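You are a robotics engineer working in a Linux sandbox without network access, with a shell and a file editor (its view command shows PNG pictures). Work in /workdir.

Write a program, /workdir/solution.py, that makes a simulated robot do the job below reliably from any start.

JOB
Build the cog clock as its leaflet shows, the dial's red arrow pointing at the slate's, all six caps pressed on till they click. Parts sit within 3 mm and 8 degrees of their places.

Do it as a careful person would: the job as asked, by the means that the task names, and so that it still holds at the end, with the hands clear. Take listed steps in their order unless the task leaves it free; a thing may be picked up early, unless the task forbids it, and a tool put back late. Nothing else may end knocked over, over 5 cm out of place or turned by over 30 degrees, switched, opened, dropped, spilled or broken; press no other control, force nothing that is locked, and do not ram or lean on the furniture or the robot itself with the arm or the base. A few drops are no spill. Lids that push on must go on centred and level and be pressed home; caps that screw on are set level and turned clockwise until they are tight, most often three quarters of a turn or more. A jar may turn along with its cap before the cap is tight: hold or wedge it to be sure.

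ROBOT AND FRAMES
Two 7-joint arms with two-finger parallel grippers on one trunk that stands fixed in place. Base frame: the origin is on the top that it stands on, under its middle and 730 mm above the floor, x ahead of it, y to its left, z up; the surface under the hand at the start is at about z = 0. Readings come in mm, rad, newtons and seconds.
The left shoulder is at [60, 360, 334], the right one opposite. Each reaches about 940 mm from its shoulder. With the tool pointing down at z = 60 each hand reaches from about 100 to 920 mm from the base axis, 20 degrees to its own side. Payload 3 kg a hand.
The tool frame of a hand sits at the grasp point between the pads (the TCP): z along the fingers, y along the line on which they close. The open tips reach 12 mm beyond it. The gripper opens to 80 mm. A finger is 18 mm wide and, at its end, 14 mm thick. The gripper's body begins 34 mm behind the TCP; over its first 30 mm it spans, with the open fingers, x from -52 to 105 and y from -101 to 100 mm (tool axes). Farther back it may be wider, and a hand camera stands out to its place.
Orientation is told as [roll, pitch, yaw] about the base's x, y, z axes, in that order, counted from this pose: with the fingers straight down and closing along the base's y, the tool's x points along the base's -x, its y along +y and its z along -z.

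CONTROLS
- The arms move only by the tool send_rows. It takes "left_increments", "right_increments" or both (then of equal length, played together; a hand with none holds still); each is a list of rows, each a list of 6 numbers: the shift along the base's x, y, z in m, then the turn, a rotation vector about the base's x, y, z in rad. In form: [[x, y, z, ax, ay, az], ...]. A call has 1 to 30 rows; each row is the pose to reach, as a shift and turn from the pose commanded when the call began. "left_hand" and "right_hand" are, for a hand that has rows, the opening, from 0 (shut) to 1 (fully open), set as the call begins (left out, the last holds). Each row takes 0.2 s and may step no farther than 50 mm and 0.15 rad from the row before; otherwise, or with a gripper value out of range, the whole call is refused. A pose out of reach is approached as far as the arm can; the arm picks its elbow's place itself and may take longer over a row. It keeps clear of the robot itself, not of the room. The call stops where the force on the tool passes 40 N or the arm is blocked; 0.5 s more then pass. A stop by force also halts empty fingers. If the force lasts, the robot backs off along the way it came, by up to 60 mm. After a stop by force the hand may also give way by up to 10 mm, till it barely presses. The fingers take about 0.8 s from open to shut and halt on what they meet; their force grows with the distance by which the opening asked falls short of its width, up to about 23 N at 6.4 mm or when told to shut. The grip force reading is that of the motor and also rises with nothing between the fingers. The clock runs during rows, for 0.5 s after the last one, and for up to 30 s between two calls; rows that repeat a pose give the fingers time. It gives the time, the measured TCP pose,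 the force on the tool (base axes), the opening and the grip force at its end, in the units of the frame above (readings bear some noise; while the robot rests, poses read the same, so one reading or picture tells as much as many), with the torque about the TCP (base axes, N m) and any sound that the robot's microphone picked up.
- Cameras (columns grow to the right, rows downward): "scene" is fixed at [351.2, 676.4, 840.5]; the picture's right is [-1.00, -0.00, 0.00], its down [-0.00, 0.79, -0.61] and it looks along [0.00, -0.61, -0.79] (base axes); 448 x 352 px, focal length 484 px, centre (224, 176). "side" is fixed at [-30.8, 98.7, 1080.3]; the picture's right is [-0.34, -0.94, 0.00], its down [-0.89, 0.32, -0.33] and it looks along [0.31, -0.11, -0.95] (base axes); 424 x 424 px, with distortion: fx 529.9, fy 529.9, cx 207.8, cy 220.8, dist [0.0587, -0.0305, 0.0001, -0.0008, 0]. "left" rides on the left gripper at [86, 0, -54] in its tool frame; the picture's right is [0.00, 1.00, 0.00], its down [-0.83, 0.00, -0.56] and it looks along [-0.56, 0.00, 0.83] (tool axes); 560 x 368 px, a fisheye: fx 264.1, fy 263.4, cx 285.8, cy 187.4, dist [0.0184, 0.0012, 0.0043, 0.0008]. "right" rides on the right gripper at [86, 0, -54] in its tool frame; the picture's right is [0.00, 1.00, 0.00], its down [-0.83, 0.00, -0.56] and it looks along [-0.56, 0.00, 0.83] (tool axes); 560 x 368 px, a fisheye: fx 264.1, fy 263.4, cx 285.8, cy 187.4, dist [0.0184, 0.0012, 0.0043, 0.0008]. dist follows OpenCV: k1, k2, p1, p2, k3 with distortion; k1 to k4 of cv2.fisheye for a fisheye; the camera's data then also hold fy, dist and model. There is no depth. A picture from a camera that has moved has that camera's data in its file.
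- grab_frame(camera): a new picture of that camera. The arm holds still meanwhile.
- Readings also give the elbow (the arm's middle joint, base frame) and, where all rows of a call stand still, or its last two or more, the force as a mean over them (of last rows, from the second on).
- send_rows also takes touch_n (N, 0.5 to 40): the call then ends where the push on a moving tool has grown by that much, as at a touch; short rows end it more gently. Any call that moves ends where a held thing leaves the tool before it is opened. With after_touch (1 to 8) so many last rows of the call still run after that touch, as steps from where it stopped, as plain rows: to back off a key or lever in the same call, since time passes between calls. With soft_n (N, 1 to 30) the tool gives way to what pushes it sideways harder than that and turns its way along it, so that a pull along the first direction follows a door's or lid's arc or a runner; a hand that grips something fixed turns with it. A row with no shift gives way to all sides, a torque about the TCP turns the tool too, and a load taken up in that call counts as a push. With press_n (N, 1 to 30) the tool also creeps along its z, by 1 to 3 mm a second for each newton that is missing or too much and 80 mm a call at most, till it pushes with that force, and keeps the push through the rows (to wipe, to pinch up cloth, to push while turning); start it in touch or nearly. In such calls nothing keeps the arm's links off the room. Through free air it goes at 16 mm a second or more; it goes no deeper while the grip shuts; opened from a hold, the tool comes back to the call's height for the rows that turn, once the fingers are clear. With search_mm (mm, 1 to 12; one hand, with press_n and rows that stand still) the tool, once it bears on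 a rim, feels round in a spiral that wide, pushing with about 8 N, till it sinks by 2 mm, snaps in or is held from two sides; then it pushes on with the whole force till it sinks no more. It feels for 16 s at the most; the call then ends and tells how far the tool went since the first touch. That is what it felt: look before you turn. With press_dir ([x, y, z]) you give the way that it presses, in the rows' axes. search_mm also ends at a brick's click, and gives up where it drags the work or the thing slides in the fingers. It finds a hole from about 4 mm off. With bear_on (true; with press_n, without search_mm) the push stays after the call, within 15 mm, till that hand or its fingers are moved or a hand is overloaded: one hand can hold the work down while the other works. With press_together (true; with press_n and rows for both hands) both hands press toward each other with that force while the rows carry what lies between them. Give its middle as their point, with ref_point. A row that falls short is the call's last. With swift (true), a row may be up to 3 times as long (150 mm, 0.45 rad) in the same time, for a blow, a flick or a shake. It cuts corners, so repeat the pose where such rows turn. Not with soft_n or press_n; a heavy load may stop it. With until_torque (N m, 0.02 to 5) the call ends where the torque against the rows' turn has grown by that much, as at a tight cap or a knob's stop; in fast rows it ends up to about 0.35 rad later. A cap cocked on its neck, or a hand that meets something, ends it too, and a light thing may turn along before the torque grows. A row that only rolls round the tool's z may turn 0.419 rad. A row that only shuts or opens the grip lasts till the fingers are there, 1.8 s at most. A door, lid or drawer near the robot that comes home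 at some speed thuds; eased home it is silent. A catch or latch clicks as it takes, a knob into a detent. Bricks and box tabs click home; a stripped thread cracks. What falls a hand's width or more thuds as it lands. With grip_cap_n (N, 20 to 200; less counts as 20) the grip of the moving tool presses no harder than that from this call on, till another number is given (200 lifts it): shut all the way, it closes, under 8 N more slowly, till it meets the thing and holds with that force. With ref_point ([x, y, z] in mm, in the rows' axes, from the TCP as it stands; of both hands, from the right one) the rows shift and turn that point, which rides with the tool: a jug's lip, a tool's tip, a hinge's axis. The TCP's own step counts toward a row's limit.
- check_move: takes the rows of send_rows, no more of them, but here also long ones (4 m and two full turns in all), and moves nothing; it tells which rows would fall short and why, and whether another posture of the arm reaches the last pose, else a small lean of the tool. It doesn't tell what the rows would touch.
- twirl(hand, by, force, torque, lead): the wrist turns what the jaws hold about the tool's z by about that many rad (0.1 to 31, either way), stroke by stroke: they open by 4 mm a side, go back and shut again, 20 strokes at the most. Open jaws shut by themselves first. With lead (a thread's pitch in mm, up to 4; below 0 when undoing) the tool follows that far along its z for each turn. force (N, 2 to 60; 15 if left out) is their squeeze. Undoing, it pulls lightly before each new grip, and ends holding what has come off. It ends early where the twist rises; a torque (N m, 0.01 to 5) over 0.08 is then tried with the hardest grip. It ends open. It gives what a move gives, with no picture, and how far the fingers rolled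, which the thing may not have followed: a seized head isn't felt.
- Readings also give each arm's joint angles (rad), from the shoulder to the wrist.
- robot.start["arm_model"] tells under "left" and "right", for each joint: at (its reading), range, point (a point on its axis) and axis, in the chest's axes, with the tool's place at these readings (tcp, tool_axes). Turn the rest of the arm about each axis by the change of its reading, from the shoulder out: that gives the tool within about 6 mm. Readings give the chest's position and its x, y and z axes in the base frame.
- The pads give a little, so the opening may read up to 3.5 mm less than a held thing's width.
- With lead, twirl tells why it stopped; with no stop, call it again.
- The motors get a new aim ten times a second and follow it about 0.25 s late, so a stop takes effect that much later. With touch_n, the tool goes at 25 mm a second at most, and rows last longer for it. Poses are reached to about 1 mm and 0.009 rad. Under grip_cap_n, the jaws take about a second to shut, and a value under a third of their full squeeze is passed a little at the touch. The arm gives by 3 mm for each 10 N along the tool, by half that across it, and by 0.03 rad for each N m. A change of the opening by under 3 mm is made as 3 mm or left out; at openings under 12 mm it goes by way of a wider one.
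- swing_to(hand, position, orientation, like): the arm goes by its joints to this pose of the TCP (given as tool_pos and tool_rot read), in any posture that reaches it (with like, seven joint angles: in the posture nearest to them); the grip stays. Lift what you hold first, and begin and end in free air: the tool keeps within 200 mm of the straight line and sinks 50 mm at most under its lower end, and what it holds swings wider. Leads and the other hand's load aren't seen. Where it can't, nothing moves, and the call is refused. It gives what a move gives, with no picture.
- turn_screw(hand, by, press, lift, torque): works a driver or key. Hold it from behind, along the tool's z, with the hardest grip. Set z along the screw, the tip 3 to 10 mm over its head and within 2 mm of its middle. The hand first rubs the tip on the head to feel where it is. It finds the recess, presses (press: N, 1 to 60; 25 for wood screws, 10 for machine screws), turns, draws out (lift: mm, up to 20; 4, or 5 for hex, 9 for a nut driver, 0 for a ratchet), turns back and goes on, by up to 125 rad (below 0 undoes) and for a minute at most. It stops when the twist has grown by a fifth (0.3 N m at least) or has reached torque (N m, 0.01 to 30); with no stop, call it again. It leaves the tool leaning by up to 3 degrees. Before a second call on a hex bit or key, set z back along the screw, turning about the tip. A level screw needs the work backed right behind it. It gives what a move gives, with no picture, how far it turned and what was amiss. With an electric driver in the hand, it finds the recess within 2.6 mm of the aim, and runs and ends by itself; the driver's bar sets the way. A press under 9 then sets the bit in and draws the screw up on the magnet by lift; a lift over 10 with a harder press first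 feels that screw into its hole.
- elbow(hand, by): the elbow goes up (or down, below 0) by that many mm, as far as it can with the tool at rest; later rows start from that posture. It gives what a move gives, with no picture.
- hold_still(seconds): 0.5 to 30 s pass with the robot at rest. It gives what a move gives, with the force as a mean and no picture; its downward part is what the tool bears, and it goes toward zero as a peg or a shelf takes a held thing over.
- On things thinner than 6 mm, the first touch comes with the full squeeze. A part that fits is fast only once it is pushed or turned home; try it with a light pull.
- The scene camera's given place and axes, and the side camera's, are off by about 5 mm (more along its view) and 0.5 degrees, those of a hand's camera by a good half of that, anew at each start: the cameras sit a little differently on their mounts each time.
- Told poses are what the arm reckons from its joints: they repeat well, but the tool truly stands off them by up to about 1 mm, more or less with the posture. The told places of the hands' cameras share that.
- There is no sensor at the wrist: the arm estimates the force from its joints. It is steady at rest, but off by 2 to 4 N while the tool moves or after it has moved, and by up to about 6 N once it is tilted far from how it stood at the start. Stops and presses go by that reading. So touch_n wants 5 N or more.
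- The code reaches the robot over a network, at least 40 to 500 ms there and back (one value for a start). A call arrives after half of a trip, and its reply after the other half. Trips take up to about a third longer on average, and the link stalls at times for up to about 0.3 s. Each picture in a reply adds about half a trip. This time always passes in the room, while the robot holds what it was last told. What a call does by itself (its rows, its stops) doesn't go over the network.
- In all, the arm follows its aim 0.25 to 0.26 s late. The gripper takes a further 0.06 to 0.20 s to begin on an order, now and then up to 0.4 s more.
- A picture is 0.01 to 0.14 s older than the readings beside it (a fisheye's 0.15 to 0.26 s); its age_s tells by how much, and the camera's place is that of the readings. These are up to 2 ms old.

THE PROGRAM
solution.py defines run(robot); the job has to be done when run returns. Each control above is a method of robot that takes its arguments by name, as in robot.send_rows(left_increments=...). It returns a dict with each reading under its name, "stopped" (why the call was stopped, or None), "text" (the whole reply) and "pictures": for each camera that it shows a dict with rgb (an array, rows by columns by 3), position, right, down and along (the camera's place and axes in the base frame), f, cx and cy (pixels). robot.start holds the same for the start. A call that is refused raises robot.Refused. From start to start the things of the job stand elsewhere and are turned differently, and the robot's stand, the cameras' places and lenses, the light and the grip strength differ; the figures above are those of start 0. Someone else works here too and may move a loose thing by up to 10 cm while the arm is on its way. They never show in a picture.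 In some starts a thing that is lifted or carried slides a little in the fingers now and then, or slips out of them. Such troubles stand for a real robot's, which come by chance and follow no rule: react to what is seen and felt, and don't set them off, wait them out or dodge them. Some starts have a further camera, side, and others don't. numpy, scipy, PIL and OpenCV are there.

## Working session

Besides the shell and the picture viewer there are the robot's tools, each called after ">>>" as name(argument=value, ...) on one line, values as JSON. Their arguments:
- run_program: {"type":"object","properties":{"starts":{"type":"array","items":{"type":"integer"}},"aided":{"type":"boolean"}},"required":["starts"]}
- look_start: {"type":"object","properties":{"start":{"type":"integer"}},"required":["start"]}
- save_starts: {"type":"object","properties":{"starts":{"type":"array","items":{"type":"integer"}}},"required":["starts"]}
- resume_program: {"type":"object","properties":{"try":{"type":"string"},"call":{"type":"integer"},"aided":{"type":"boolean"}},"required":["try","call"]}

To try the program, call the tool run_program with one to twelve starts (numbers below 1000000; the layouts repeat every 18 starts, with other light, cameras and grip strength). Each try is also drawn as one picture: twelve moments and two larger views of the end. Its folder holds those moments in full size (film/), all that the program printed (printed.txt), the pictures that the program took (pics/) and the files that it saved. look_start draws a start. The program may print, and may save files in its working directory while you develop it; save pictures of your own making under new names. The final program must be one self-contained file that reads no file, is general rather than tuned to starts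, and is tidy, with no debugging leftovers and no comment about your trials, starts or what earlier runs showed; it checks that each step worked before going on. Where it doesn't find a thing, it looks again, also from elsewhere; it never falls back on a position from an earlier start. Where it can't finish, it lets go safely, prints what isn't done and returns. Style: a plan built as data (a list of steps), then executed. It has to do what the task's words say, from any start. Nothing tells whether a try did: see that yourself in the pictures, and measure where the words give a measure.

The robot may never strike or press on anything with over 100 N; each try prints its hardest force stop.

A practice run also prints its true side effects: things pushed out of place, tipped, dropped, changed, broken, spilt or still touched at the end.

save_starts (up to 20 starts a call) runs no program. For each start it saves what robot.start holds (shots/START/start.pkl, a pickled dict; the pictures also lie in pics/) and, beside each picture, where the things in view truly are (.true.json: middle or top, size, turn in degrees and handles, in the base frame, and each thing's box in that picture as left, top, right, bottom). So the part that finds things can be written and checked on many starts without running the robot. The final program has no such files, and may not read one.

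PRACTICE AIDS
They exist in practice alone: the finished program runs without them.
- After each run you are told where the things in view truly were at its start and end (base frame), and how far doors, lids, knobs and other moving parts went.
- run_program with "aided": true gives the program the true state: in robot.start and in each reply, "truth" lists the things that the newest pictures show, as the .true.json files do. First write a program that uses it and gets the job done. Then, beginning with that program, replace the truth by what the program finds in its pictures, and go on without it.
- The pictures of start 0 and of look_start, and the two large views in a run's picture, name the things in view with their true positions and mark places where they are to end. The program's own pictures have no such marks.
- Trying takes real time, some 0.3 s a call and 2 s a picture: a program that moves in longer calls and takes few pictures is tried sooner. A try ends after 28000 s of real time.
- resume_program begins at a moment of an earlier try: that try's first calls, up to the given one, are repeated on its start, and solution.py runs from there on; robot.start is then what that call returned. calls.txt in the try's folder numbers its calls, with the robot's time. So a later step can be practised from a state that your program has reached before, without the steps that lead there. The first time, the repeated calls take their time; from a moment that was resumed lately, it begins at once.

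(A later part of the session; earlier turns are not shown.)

View /workdir/view/a.png

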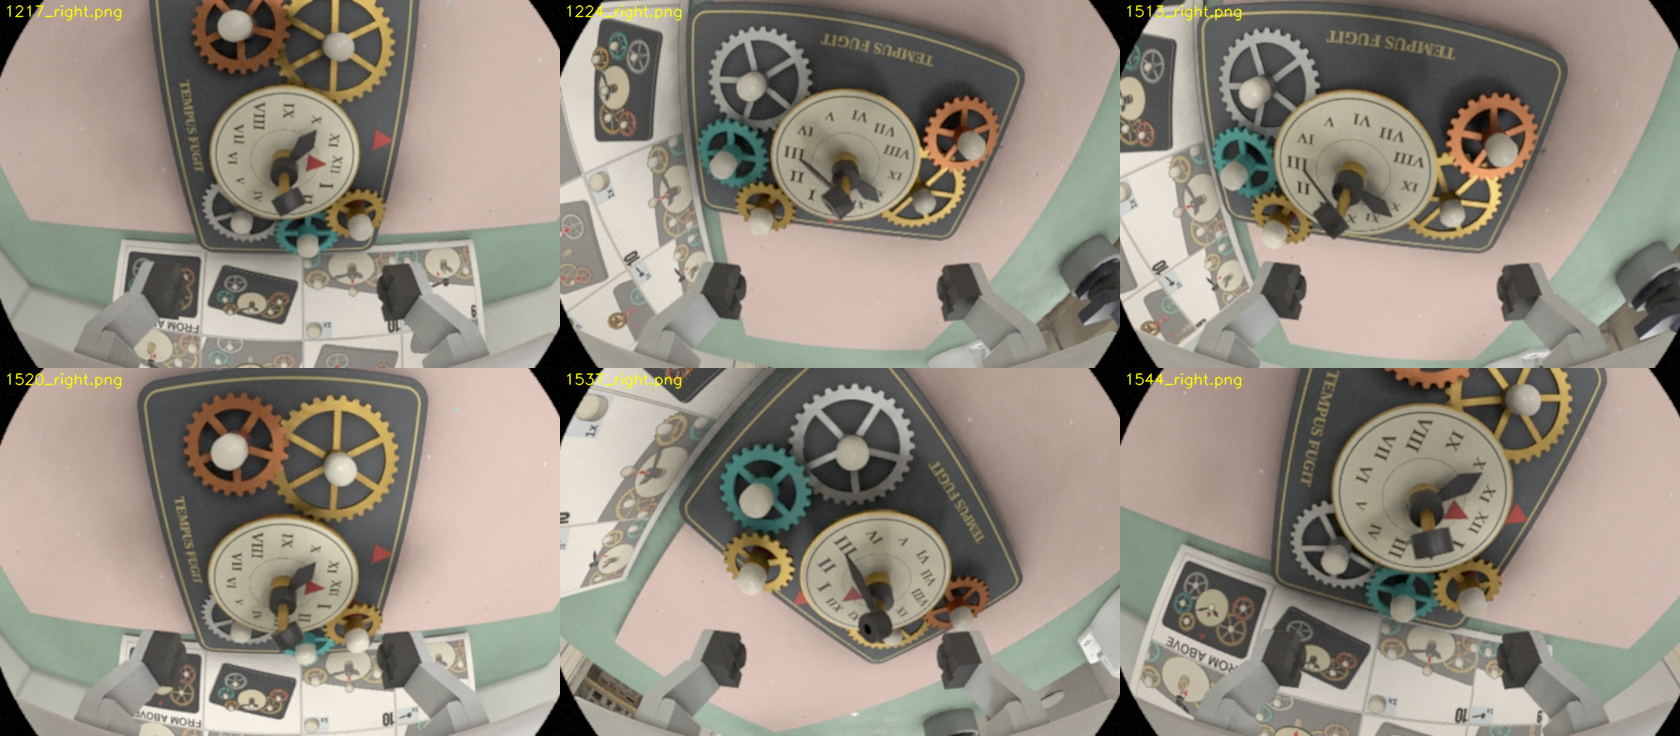

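```bash
cd /workdir/dev && time python t_prop.py -0.2 neg 1 | cut -c1-120
```

```text
044_start218 21 tall spacer 10 n78 [0, 14, 18] sh0.03 net-63 mid[273. 193.  30.] tilt12 1s 
050_start489 27 tall spacer 10 n78 [0, 1, 2] sh0.01 net-61 mid[393. 447.  17.] tilt15 1s 
057_start896 29 cap 14 n138 [13, 1, 3] sh0.15 net-7 mid[181. 315.   9.] tilt61 2s 
057_start896 31 cap 14 n138 [0, 15, 17] sh0.21 net2 mid[183. 267.   5.] tilt85 2s 
057_start896 36 cap 14 n138 [19, 5, 1] sh0.19 net-3 mid[183. 309.  13.] tilt102 2s 
057_start896 38 cap 14 n138 [16, 4, 7] sh0.15 net-8 mid[181. 238.   6.] tilt89 2s 
057_start896 59 cap 14 n138 [17, 1, 10] sh0.25 net9 mid[183. 309.  11.] tilt96 2s 
057_start896 61 cap 14 n138 [6, 2, 17] sh0.12 net-15 mid[179. 248.   6.] tilt79 2s 
057_start896 66 cap 14 n138 [5, 19, 0] sh0.12 net-6 mid[180. 306.  10.] tilt122 2s 
057_start896 68 cap 14 n138 [2, 10, 14] sh0.11 net-17 mid[179. 250.   7.] tilt81 2s 
057_start896 73 cap 14 n138 [17, 5, 16] sh0.20 net-0 mid[183. 309.  12.] tilt100 2s 
057_start896 75 cap 14 n138 [19, 5, 0] sh0.10 net-17 mid[181. 244.  11.] tilt92 2s 
057_start896 96 cap 14 n138 [19, 1, 3] sh0.23 net6 mid[183. 309.  11.] tilt98 2s 
062_start1050 77 cap 10 n138 [6, 1, 0] sh0.01 net-37 mid[ 496. -502.    8.] tilt90 2s 
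062_start1130 65 copper wheel 10 n138 [3, 2, 15] sh0.01 net-165 mid[482. 157.  39.] tilt90 5s 
062_start1130 103 cap 12 n138 [1, 0, 4] sh0.50 net91 mid[431. 135.  25.] tilt179 2s 
062_start1130 145 cap 10 n138 [10, 15, 0] sh0.39 net36 mid[556. 186.   9.] tilt81 2s 
062_start1130 147 cap 10 n276 [7, 6, 8] sh0.24 net17 mid[512. 312.   7.] tilt71 3s 
062_start1130 149 cap 10 n276 [1, 8, 5] sh0.33 net16 mid[ 513. -413.    9.] tilt101 3s 
062_start1130 164 cap 10 n276 [18, 13, 11] sh0.26 net12 mid[512. 310.   7.] tilt72 3s 
062_start1130 166 cap 10 n138 [12, 5, 15] sh0.36 net34 mid[555. 186.  12.] tilt90 2s 
062_start1130 168 cap 10 n276 [1, 13, 5] sh0.31 net14 mid[ 513. -413.    9.] tilt101 3s 
062_start1130 183 cap 10 n138 [19, 7, 3] sh0.38 net38 mid[555. 185.  11.] tilt87 2s 
062_start1130 185 cap 10 n276 [4, 0, 8] sh0.33 net12 mid[512. 310.   8.] tilt59 3s 
062_start1130 187 cap 10 n138 [4, 2, 16] sh0.55 net113 mid[431. 134.  26.] tilt177 2s 
062_start1130 189 cap 10 n276 [1, 9, 3] sh0.34 net15 mid[ 513. -413.    8.] tilt102 3s 
062_start1183 11 big steel wheel 10 n138 [0, 2, 1] sh0.12 net-99 mid[ 438. -367.   46.] tilt58 5s 
062_start1205 89 cap 10 n138 [5, 16, 7] sh0.05 net-30 mid[205. 230.  22.] tilt88 2s 
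062_start1205 125 cap 10 n276 [1, 4, 14] sh0.28 net22 mid[464. 159.   8.] tilt99 3s 
062_start1213 11 big steel wheel 10 n276 [10, 3, 0] sh0.13 net-65 mid[ 553. -342.   27.] tilt161 8s 
063_start1 25 hour hand 10 n78 [1, 0, 2] sh0.00 net-33 mid[126. 219.   8.] tilt75 2s 
063_start1 38 hour hand 40 n156 [4, 0, 2] sh0.33 net92 mid[363.  -3.  63.] tilt175 17s 
063_start1 102 hour hand 10 n156 [8, 17, 13] sh0.01 net18 mid[ 499. -347.    8.] tilt133 2s 
063_start1 104 hour hand 10 n156 [2, 19, 0] sh0.27 net43 mid[ 196. -367.    4.] tilt101 3s 
063_start1 106 hour hand 42 n156 [0, 3, 13] sh0.49 net71 mid[ 286. -107.   18.] tilt113 15s 
063_start1 108 hour hand 42 n156 [4, 7, 0] sh0.35 net62 mid[ 441. -107.   19.] tilt60 15s 
063_start1 113 hour hand 10 n234 [16, 2, 7] sh0.48 net57 mid[290.  10.  17.] tilt96 3s 
063_start1 115 hour hand 42 n156 [14, 17, 7] sh0.36 net59 mid[286. 106.  17.] tilt120 15s 
063_start1 117 hour hand 42 n234 [18, 16, 1] sh0.31 net70 mid[410.  -9.  66.] tilt135 25s 
063_start1 119 hour hand 42 n156 [16, 4, 0] sh0.33 net65 mid[436. 110.  21.] tilt52 15s 
063_start1 183 hour hand 10 n156 [9, 3, 2] sh0.08 net15 mid[ 498. -347.    8.] tilt138 2s 
063_start1 185 hour hand 10 n156 [5, 9, 4] sh0.34 net41 mid[ 196. -368.    4.] tilt96 2s 
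063_start1 187 hour hand 42 n156 [0, 3, 13] sh0.46 net74 mid[ 286. -107.   18.] tilt112 14s 
063_start1 189 hour hand 42 n156 [9, 10, 8] sh0.58 net51 mid[ 435. -113.   18.] tilt54 15s 
063_start1 194 hour hand 10 n234 [0, 1, 15] sh0.28 net46 mid[297.   9.  22.] tilt156 3s 
063_start1 196 hour hand 42 n156 [5, 4, 9] sh0.41 net66 mid[288. 107.  20.] tilt142 15s 
063_start1 214 hour hand 42 n156 [2, 7, 10] sh0.46 net70 mid[436. 108.  17.] tilt126 15s 
063_start1 216 hour hand 10 n234 [0, 3, 2] sh0.14 net39 mid[442.   4.  18.] tilt130 3s 
063_start1 286 hour hand 10 n156 [6, 18, 11] sh0.12 net25 mid[ 516. -343.   10.] tilt107 2s 
063_start1 288 hour hand 10 n156 [2, 7, 1] sh0.27 net39 mid[ 196. -367.    5.] tilt100 2s 
063_start1 290 hour hand 42 n156 [0, 3, 14] sh0.44 net73 mid[ 286. -107.   18.] tilt112 15s 
063_start1 292 hour hand 42 n156 [5, 4, 10] sh0.42 net65 mid[ 436. -113.   18.] tilt55 15s 
063_start1 294 hour hand 42 n234 [12, 13, 11] sh0.35 net96 mid[363.  -2.  70.] tilt168 24s 
063_start1 296 hour hand 42 n234 [8, 18, 4] sh0.43 net134 mid[363.  -2.  70.] tilt3 27s 
063_start1 298 hour hand 42 n156 [15, 2, 17] sh0.35 net58 mid[286. 107.  21.] tilt131 16s 
063_start1 300 hour hand 42 n156 [15, 7, 17] sh0.39 net59 mid[439. 107.  16.] tilt123 15s 
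063_start3 31 hour hand 10 n156 [4, 14, 13] sh0.30 net96 mid[367.  -1.  63.] tilt176 2s 
063_start3 34 dial 10 n276 [6, 7, 0] sh0.40 net555 mid[367.  -2.  67.] tilt9 12s 
063_start4 26 minute hand 10 n78 [4, 5, 0] sh0.01 net-36 mid[279. 175.  20.] tilt91 2s 
063_start6 26 minute hand 10 n156 [0, 1, 7] sh0.01 net-5 mid[ 238. -149.    6.] tilt15 2s 
063_start6 56 minute hand 10 n234 [9, 11, 1] sh0.27 net29 mid[ 400. -116.   65.] tilt116 3s 
063_start6 59 hour hand 10 n156 [1, 0, 7] sh0.18 net22 mid[ 402. -114.   76.] tilt71 3s 
063_start6 119 hour hand 10 n156 [0, 7, 6] sh0.31 net39 mid[ 184. -459.    8.] tilt75 2s 
063_start6 121 hour hand 42 n156 [0, 17, 8] sh0.40 net77 mid[ 301. -191.   18.] tilt128 15s 
063_start6 123 hour hand 42 n234 [12, 4, 10] sh0.39 net102 mid[ 411. -118.   73.] tilt6 27s 
063_start6 125 hour hand 42 n156 [10, 3, 2] sh0.33 net49 mid[ 454. -189.   33.] tilt95 12s 
063_start6 127 hour hand 42 n156 [10, 1, 4] sh0.40 net62 mid[298. -44.  16.] tilt122 15s 
063_start6 129 hour hand 42 n234 [13, 15, 8] sh0.25 net18 mid[383. -35.  69.] tilt91 29s 
063_start6 131 hour hand 42 n156 [6, 0, 12] sh0.30 net60 mid[521. -85.  33.] tilt62 12s 
064_start1 40 minute hand 12 n78 [0, 2, 3] sh0.03 net-31 mid[ 356. -225.   19.] tilt87 2s 
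065_start10 51 cap 10 n276 [5, 4, 7] sh0.68 net27 mid[ 522. -134.    8.] tilt85 3s 
065_start8 41 short spacer 40 n234 [7, 11, 14] sh0.41 net61 mid[356. -35.  28.] tilt34 24s 
065_start8 110 teal wheel 10 n276 [0, 7, 8] sh0.04 net-32 mid[453. 404.  11.] tilt12 7s 
067_start1428 28 tall spacer 10 n78 [0, 4, 9] sh0.01 net-67 mid[293. 213.  28.] tilt16 1s 
067_start1428 173 minute hand 10 n312 [13, 4, 14] sh0.18 net19 mid[ 523. -211.   25.] tilt104 5s 
067_start1428 192 minute hand 10 n312 [5, 3, 16] sh0.25 net36 mid[ 524. -200.   11.] tilt60 5s 
067_start1428 194 minute hand 10 n156 [18, 5, 8] sh0.09 net3 mid[ 517. -466.    5.] tilt155 3s 
067_start1428 196 minute hand 10 n156 [17, 4, 19] sh0.28 net52 mid[ 203. -468.    8.] tilt108 3s 
067_start1428 198 minute hand 34 n312 [7, 8, 1] sh0.43 net46 mid[ 308. -197.   17.] tilt74 25s 
067_start1428 200 minute hand 34 n312 [1, 0, 4] sh0.42 net80 mid[ 391. -192.   19.] tilt91 24s 
067_start1428 202 minute hand 34 n312 [3, 10, 2] sh0.31 net84 mid[ 452. -179.   65.] tilt109 25s 
067_start1428 204 minute hand 34 n468 [11, 8, 9] sh0.26 net30 mid[ 303. -137.   64.] tilt97 38s 
067_start1428 208 minute hand 34 n390 [14, 6, 7] sh0.34 net48 mid[ 493. -163.   31.] tilt118 26s 
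067_start1428 212 minute hand 34 n312 [0, 3, 5] sh0.36 net58 mid[305. -47.  18.] tilt76 24s 
067_start1428 214 minute hand 34 n312 [1, 16, 19] sh0.42 net77 mid[411. -39.  17.] tilt56 25s 
067_start1428 216 minute hand 34 n546 [2, 10, 17] sh0.28 net78 mid[ 494. -123.   66.] tilt142 41s 
067_start1428 218 minute hand 34 n468 [5, 6, 8] sh0.40 net92 mid[464. -36.  77.] tilt80 38s 
067_start1428 220 minute hand 34 n390 [4, 2, 6] sh0.26 net63 mid[527. -47.  21.] tilt134 25s 
067_start1466 91 cap 10 n138 [2, 10, 5] sh0.03 net-33 mid[ 199. -124.   20.] tilt89 2s 
067_start1466 151 cap 10 n138 [1, 0, 11] sh0.16 net-8 mid[461. 408.  20.] tilt98 2s 
067_start1485 38 short spacer 10 n78 [0, 1, 12] sh0.04 net-33 mid[161. -39.  22.] tilt91 1s 
067_start1485 120 cap 14 n276 [16, 17, 15] sh0.52 net57 mid[ 156. -295.   22.] tilt23 4s 
067_start1485 166 hour hand 40 n78 [5, 0, 4] sh0.54 net190 mid[374. 391.   5.] tilt178 10s 
067_start1485 170 hour hand 10 n156 [0, 1, 8] sh0.27 net36 mid[ 142. -361.    7.] tilt137 3s 
067_start1503 108 cap 14 n276 [2, 5, 1] sh0.34 net14 mid[ 146. -292.    9.] tilt106 4s 
067_start1503 113 cap 14 n276 [14, 0, 1] sh0.46 net93 mid[ 155. -300.   16.] tilt175 4s 
067_start1503 172 hour hand 10 n156 [16, 3, 0] sh0.31 net39 mid[141. 349.   7.] tilt135 3s 
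067_start1503 204 cap 14 n138 [13, 1, 8] sh0.16 net9 mid[ 152. -306.   19.] tilt114 3s 
067_start1503 206 cap 14 n276 [8, 14, 3] sh0.25 net17 mid[ 155. -296.   21.] tilt154 4s 
067_start1503 211 cap 14 n276 [10, 14, 2] sh0.48 net96 mid[ 155. -300.   16.] tilt175 4s 
067_start1503 213 cap 14 n138 [0, 12, 8] sh0.20 net-1 mid[ 149. -239.   20.] tilt113 3s 
067_start1503 237 cap 14 n138 [3, 4, 2] sh0.30 net21 mid[ 155. -303.   23.] tilt55 3s 
067_start1503 239 cap 14 n276 [13, 3, 1] sh0.47 net94 mid[ 155. -300.   16.] tilt176 4s 
067_start1503 268 cap 14 n138 [3, 14, 2] sh0.27 net14 mid[ 154. -304.   22.] tilt55 3s 
067_start1503 270 cap 14 n276 [0, 13, 8] sh0.34 net14 mid[ 146. -289.   10.] tilt116 4s 
067_start1536 106 cap 10 n138 [13, 18, 16] sh0.07 net-23 mid[ 513. -493.    8.] tilt119 2s 
067_start1538 29 middle spacer 10 n78 [3, 14, 15] sh0.01 net-47 mid[156. 170.  24.] tilt59 1s 
071_start1428 23 big steel wheel 10 n138 [0, 4, 3] sh0.04 net-229 mid[ 488. -562.   27.] tilt53 5s 
071_start1503 108 teal wheel 10 n276 [19, 5, 14] sh0.03 net-62 mid[450. 353.  12.] tilt17 8s 
071_start1536 44 short spacer 40 n78 [3, 11, 10] sh0.16 net4 mid[343. -30.  20.] tilt40 9s 
real	8m42.171s
user	14m28.956s
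sys	1m28.715s
```

```bash
cd /workdir && wc -l dev/src/*.py && cat dev/src/55_recognition.py && cat dev/t_prop.py
```

```text
   130 dev/src/10_geometry.py
    78 dev/src/20_shapes.py
   148 dev/src/25_catalogue.py
   294 dev/src/30_vision.py
   210 dev/src/40_linkage.py
   284 dev/src/50_scene.py
    87 dev/src/55_recognition.py
   217 dev/src/60_room.py
   137 dev/src/65_grasps.py
   148 dev/src/70_robot.py
   193 dev/src/75_handler.py
   306 dev/src/80_builder.py
    38 dev/src/90_plan.py
  2270 total


# ---------------------------------------------------------------- telling parts and their poses


def resting_turns(kind):
    """The rotations at which the round body of a part may rest on level ground."""
    if kind in DISCS:
        yaws = np.arange(0, kind.period, 12) if kind.family == "wheel" else [0]
        return [turn(Z, yaw) @ turn(X, flip) for yaw in yaws for flip in (0, 180)]
    lying = [turn(Z, yaw) @ turn(X, 90) for yaw in range(0, 360 if kind.family == "cap" else 180, 20)]
    return [np.eye(3), *lying] + [turn(X, 180)] * (kind.family == "cap")


def settled(kind, rot, middle, ground):
    """The pose at which a part, turned so and with its hub over the middle, touches the ground."""
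    pose = Pose(middle - rot @ kind.core, rot)
    hull = pose @ kind.hull
    return pose.shifted(Z * np.max(ground(hull) - hull[:, 2]))


def part_fit(kind, pose, views, ways, blockers=(), play=0.8, doubt=0.0):
    return Fit(kind.shape, pose, views, ways, blockers, None if kind.family == "dial" else kind.colour, play, doubt)


def body_fits(scene, kind, spot, views):
    """The best fits of a part without its blade: flat on each level nearby, or leaning on a step between two."""
    middle = spot.middle
    around = middle + np.c_[np.vstack([circle(kind.reach + 6), circle(spot.spread)]), np.zeros(48)]
    levels, uphill = np.unique(scene.ground(around)), (around - middle).T @ scene.ground(around)
    body = replace(kind, shape=hub(kind.hub, kind.height), hull=drum(kind.hub, 0, kind.height)) if kind.family == "hand" else kind
    flat = [(settled(body, rot, middle, lambda _: level), FLAT, 0.02 * (rot[2, 2] < 0.9))
            for level in levels for rot in resting_turns(kind)]
    leans = [turn(np.cross(uphill, Z), degrees) for degrees in ((10, 20) if kind in DISCS else (15, 30, 45)) if len(levels) > 1]
    leaning = [(settled(body, lean @ rot, middle, lambda _: level), FREE, 0.05)
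               for level in levels[:-1] for lean in leans for rot in resting_turns(kind) if rot[2, 2] > 0 or kind in SMALL]
    fits = [part_fit(body, pose, views, ways, scene.blockers(), doubt=doubt).seek(spot.spread)
            for pose, ways, doubt in flat + leaning]
    return best((fit.refine(4, 3, 3, 2).judge() for fit in best(fits, 12)), 4)


def spun_fits(kind, fit):
    """The best fits of a dial or hand among all its turns about the axis that a fit has found."""
    flips = [np.eye(3)] + [turn(X, 180)] * (kind.family == "hand")
    poses = [fit.pose.turned(fit.pose.rot @ turn(Z, yaw) @ flip @ fit.pose.rot.T, fit.pose @ kind.core)
             for yaw in range(0, 360, 6) for flip in flips]
    fits = best((part_fit(kind, pose, fit.views[-1:], fit.ways, fit.blockers).judge(2.5) for pose in poses), 3)
    return [part_fit(kind, spun.pose, fit.views, fit.ways, fit.blockers, doubt=fit.doubt).refine(5, 4, 3, 2).judge()
            for spun in fits]


def pin_fit(kind, pose, views, blockers, play=0.8):
    """A fit of a part that can only slide along its pin and turn about it."""
    return part_fit(kind.tinged, pose, views, freedom([0.4 * X, 0.4 * Y, 3 * Z], [8 * Z] if kind.period else []), blockers, play)


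def threaded_fits(scene, kind, spot, views):
    """The good fits of a part that has come to rest on a pin near the spot. A bare hub looks much like a cap."""
    poses = [Pose(scene.ledge(top), turn(Z, yaw)) for top in scene.pins_near(spot.middle, spot.spread)
             for yaw in np.arange(0, kind.period or 1, 6)]
    fits = best((pin_fit(kind, pose, views, scene.blockers()).judge(2.5) for pose in poses), 4)
    least = {"cap": 0.53, "spacer": 0.26}.get(kind.family, 0.35)
    return [fit for fit in fits if fit.refine(6, 4, 3, 2, 2).judge().share > least]


def convincing(kind, fit):
    return fit.share > (0.27 if kind.colour.dark else 0.38)


def recognise(scene, kinds, spot, views):
    """The loose part that the views show at the spot, or None."""
    found = []
    for kind in scene.unseated(kinds):
        fits = body_fits(scene, kind, spot, views)
        if kind.period == 360:
            fits = [spun for fit in fits[:2] for spun in spun_fits(kind, fit)]
        fits += [part_fit(kind, fit.pose, views, FREE, fit.blockers, doubt=0.05).refine(5, 4, 3, 3, 2, 2).judge()
                 for fit in best(fits, 3)]
        for fit in fits + threaded_fits(scene, kind, spot, views):
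            part = Part(kind, fit.pose)
            apart = all(np.linalg.norm(part.middle - other.middle) > 6 for other in scene.built)
            sunk = np.max(scene.ground(part.hull, -4) - part.hull[:, 2], initial=0)
            if convincing(kind, fit) and apart and sunk < 4:
                found.append((fit.net, part.carried(Pose(sunk * Z))))
    return max(found, key=lambda entry: entry[0])[1].head_up() if found else None


from plain import *
import time
from multiprocessing import Pool
def setup(d,pic):
    R=load(d); r=[r for r in R if r['what']=='examine' and r['pic']==pic][0]; F=files(d); cams=R[-1]['cams']; V=[]
    for n in(pic-1,pic):
        f=F[n-1]; side=f.split('_')[-1]; p=data.pic(f); v=View(p,80,Pose(cams[side][0],CAMERA_MOUNT.rot)); v.tint-=cams[side][1]; v.rgb=p['rgb']; V.append(v)
    sc=Scene.__new__(Scene); sc.slate=r['slate']; sc.seated=r['seated']; sc.loose=[]; sc.board,sc.board_half=Pose(*r['board'][0]),r['board'][1]
    return r,sc,V,Spot([KINDS[k] for k in r['kinds']],r['middle'],r['middle'][None],1,r['spread'])
def round_body(kind):
    if kind.family=='wheel': return replace(kind,shape=hub(8,12).prism(circle(kind.reach-7.5,36)[::-1],0,DISC,convex=False))
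    if kind.family=='hand': return replace(kind,shape=hub(kind.hub,kind.height),hull=drum(kind.hub,0,kind.height))
    return kind
def propped(sc,kind,spot,views,keep=20):
    body=round_body(kind); around=spot.middle+np.c_[np.vstack([circle(kind.reach+6),circle(spot.spread)]),np.zeros(48)]
    levels=np.unique([*sc.ground(around),*(sc.ledge(t)[2] for t in sc.pins_near(spot.middle,spot.spread))])
    tilts=range(15,180 if kind.family in('wheel','dial','cap') else 91,15)
    rots=[turn(Z,yaw)@turn(X,t) for t in tilts for yaw in np.linspace(0,360,round(18*np.sin(np.radians(t))),endpoint=False)]
    B=sc.blockers()
    fits=[part_fit(body,settled(body,rot,spot.middle,lambda _:level),views,FREE,B,doubt=float(sys.argv[1])).seek(spot.spread) for level in levels for rot in rots]
    top=best(fits,keep); ref=best((f.refine(8,6,4,3,3,2).judge() for f in top),3)
    rank=[top.index(f) for f in ref]
    if kind.period: ref=[s for f in ref for s in spun_fits(kind,f)]
    return best(ref,1)[0],len(fits),rank
def one(o):
    d,pic,k,spread,t,aided=o; r,sc,V,spot=setup(d,pic); t0=time.process_time(); kind=KINDS[k]
    f,n,rank=propped(sc,kind,spot,V); p=Part(kind,f.pose)
    return f"{d[14:]} {pic} {k} {spread} n{n} {rank} sh{f.share:.2f} net{f.net:.0f} mid{p.middle.round()} tilt{f.pose.tilt:.0f} {time.process_time()-t0:.0f}s "+(f"TRUE {t['centre']} {t['tilt']}" if t else '')
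if __name__=='__main__':
    O=pickle.load(open('/tmp/none.pkl','rb'))
    with Pool(2) as P:
        for s in P.imap(one,[o for o in O if o[4] and 'hand' in o[2]] if sys.argv[2]=='pos' else [o for o in O if not o[4] and (o[3]<34 or 'hand' in o[2] or 'spacer' in o[2])][::int(sys.argv[3])]): print(s,flush=True)
```

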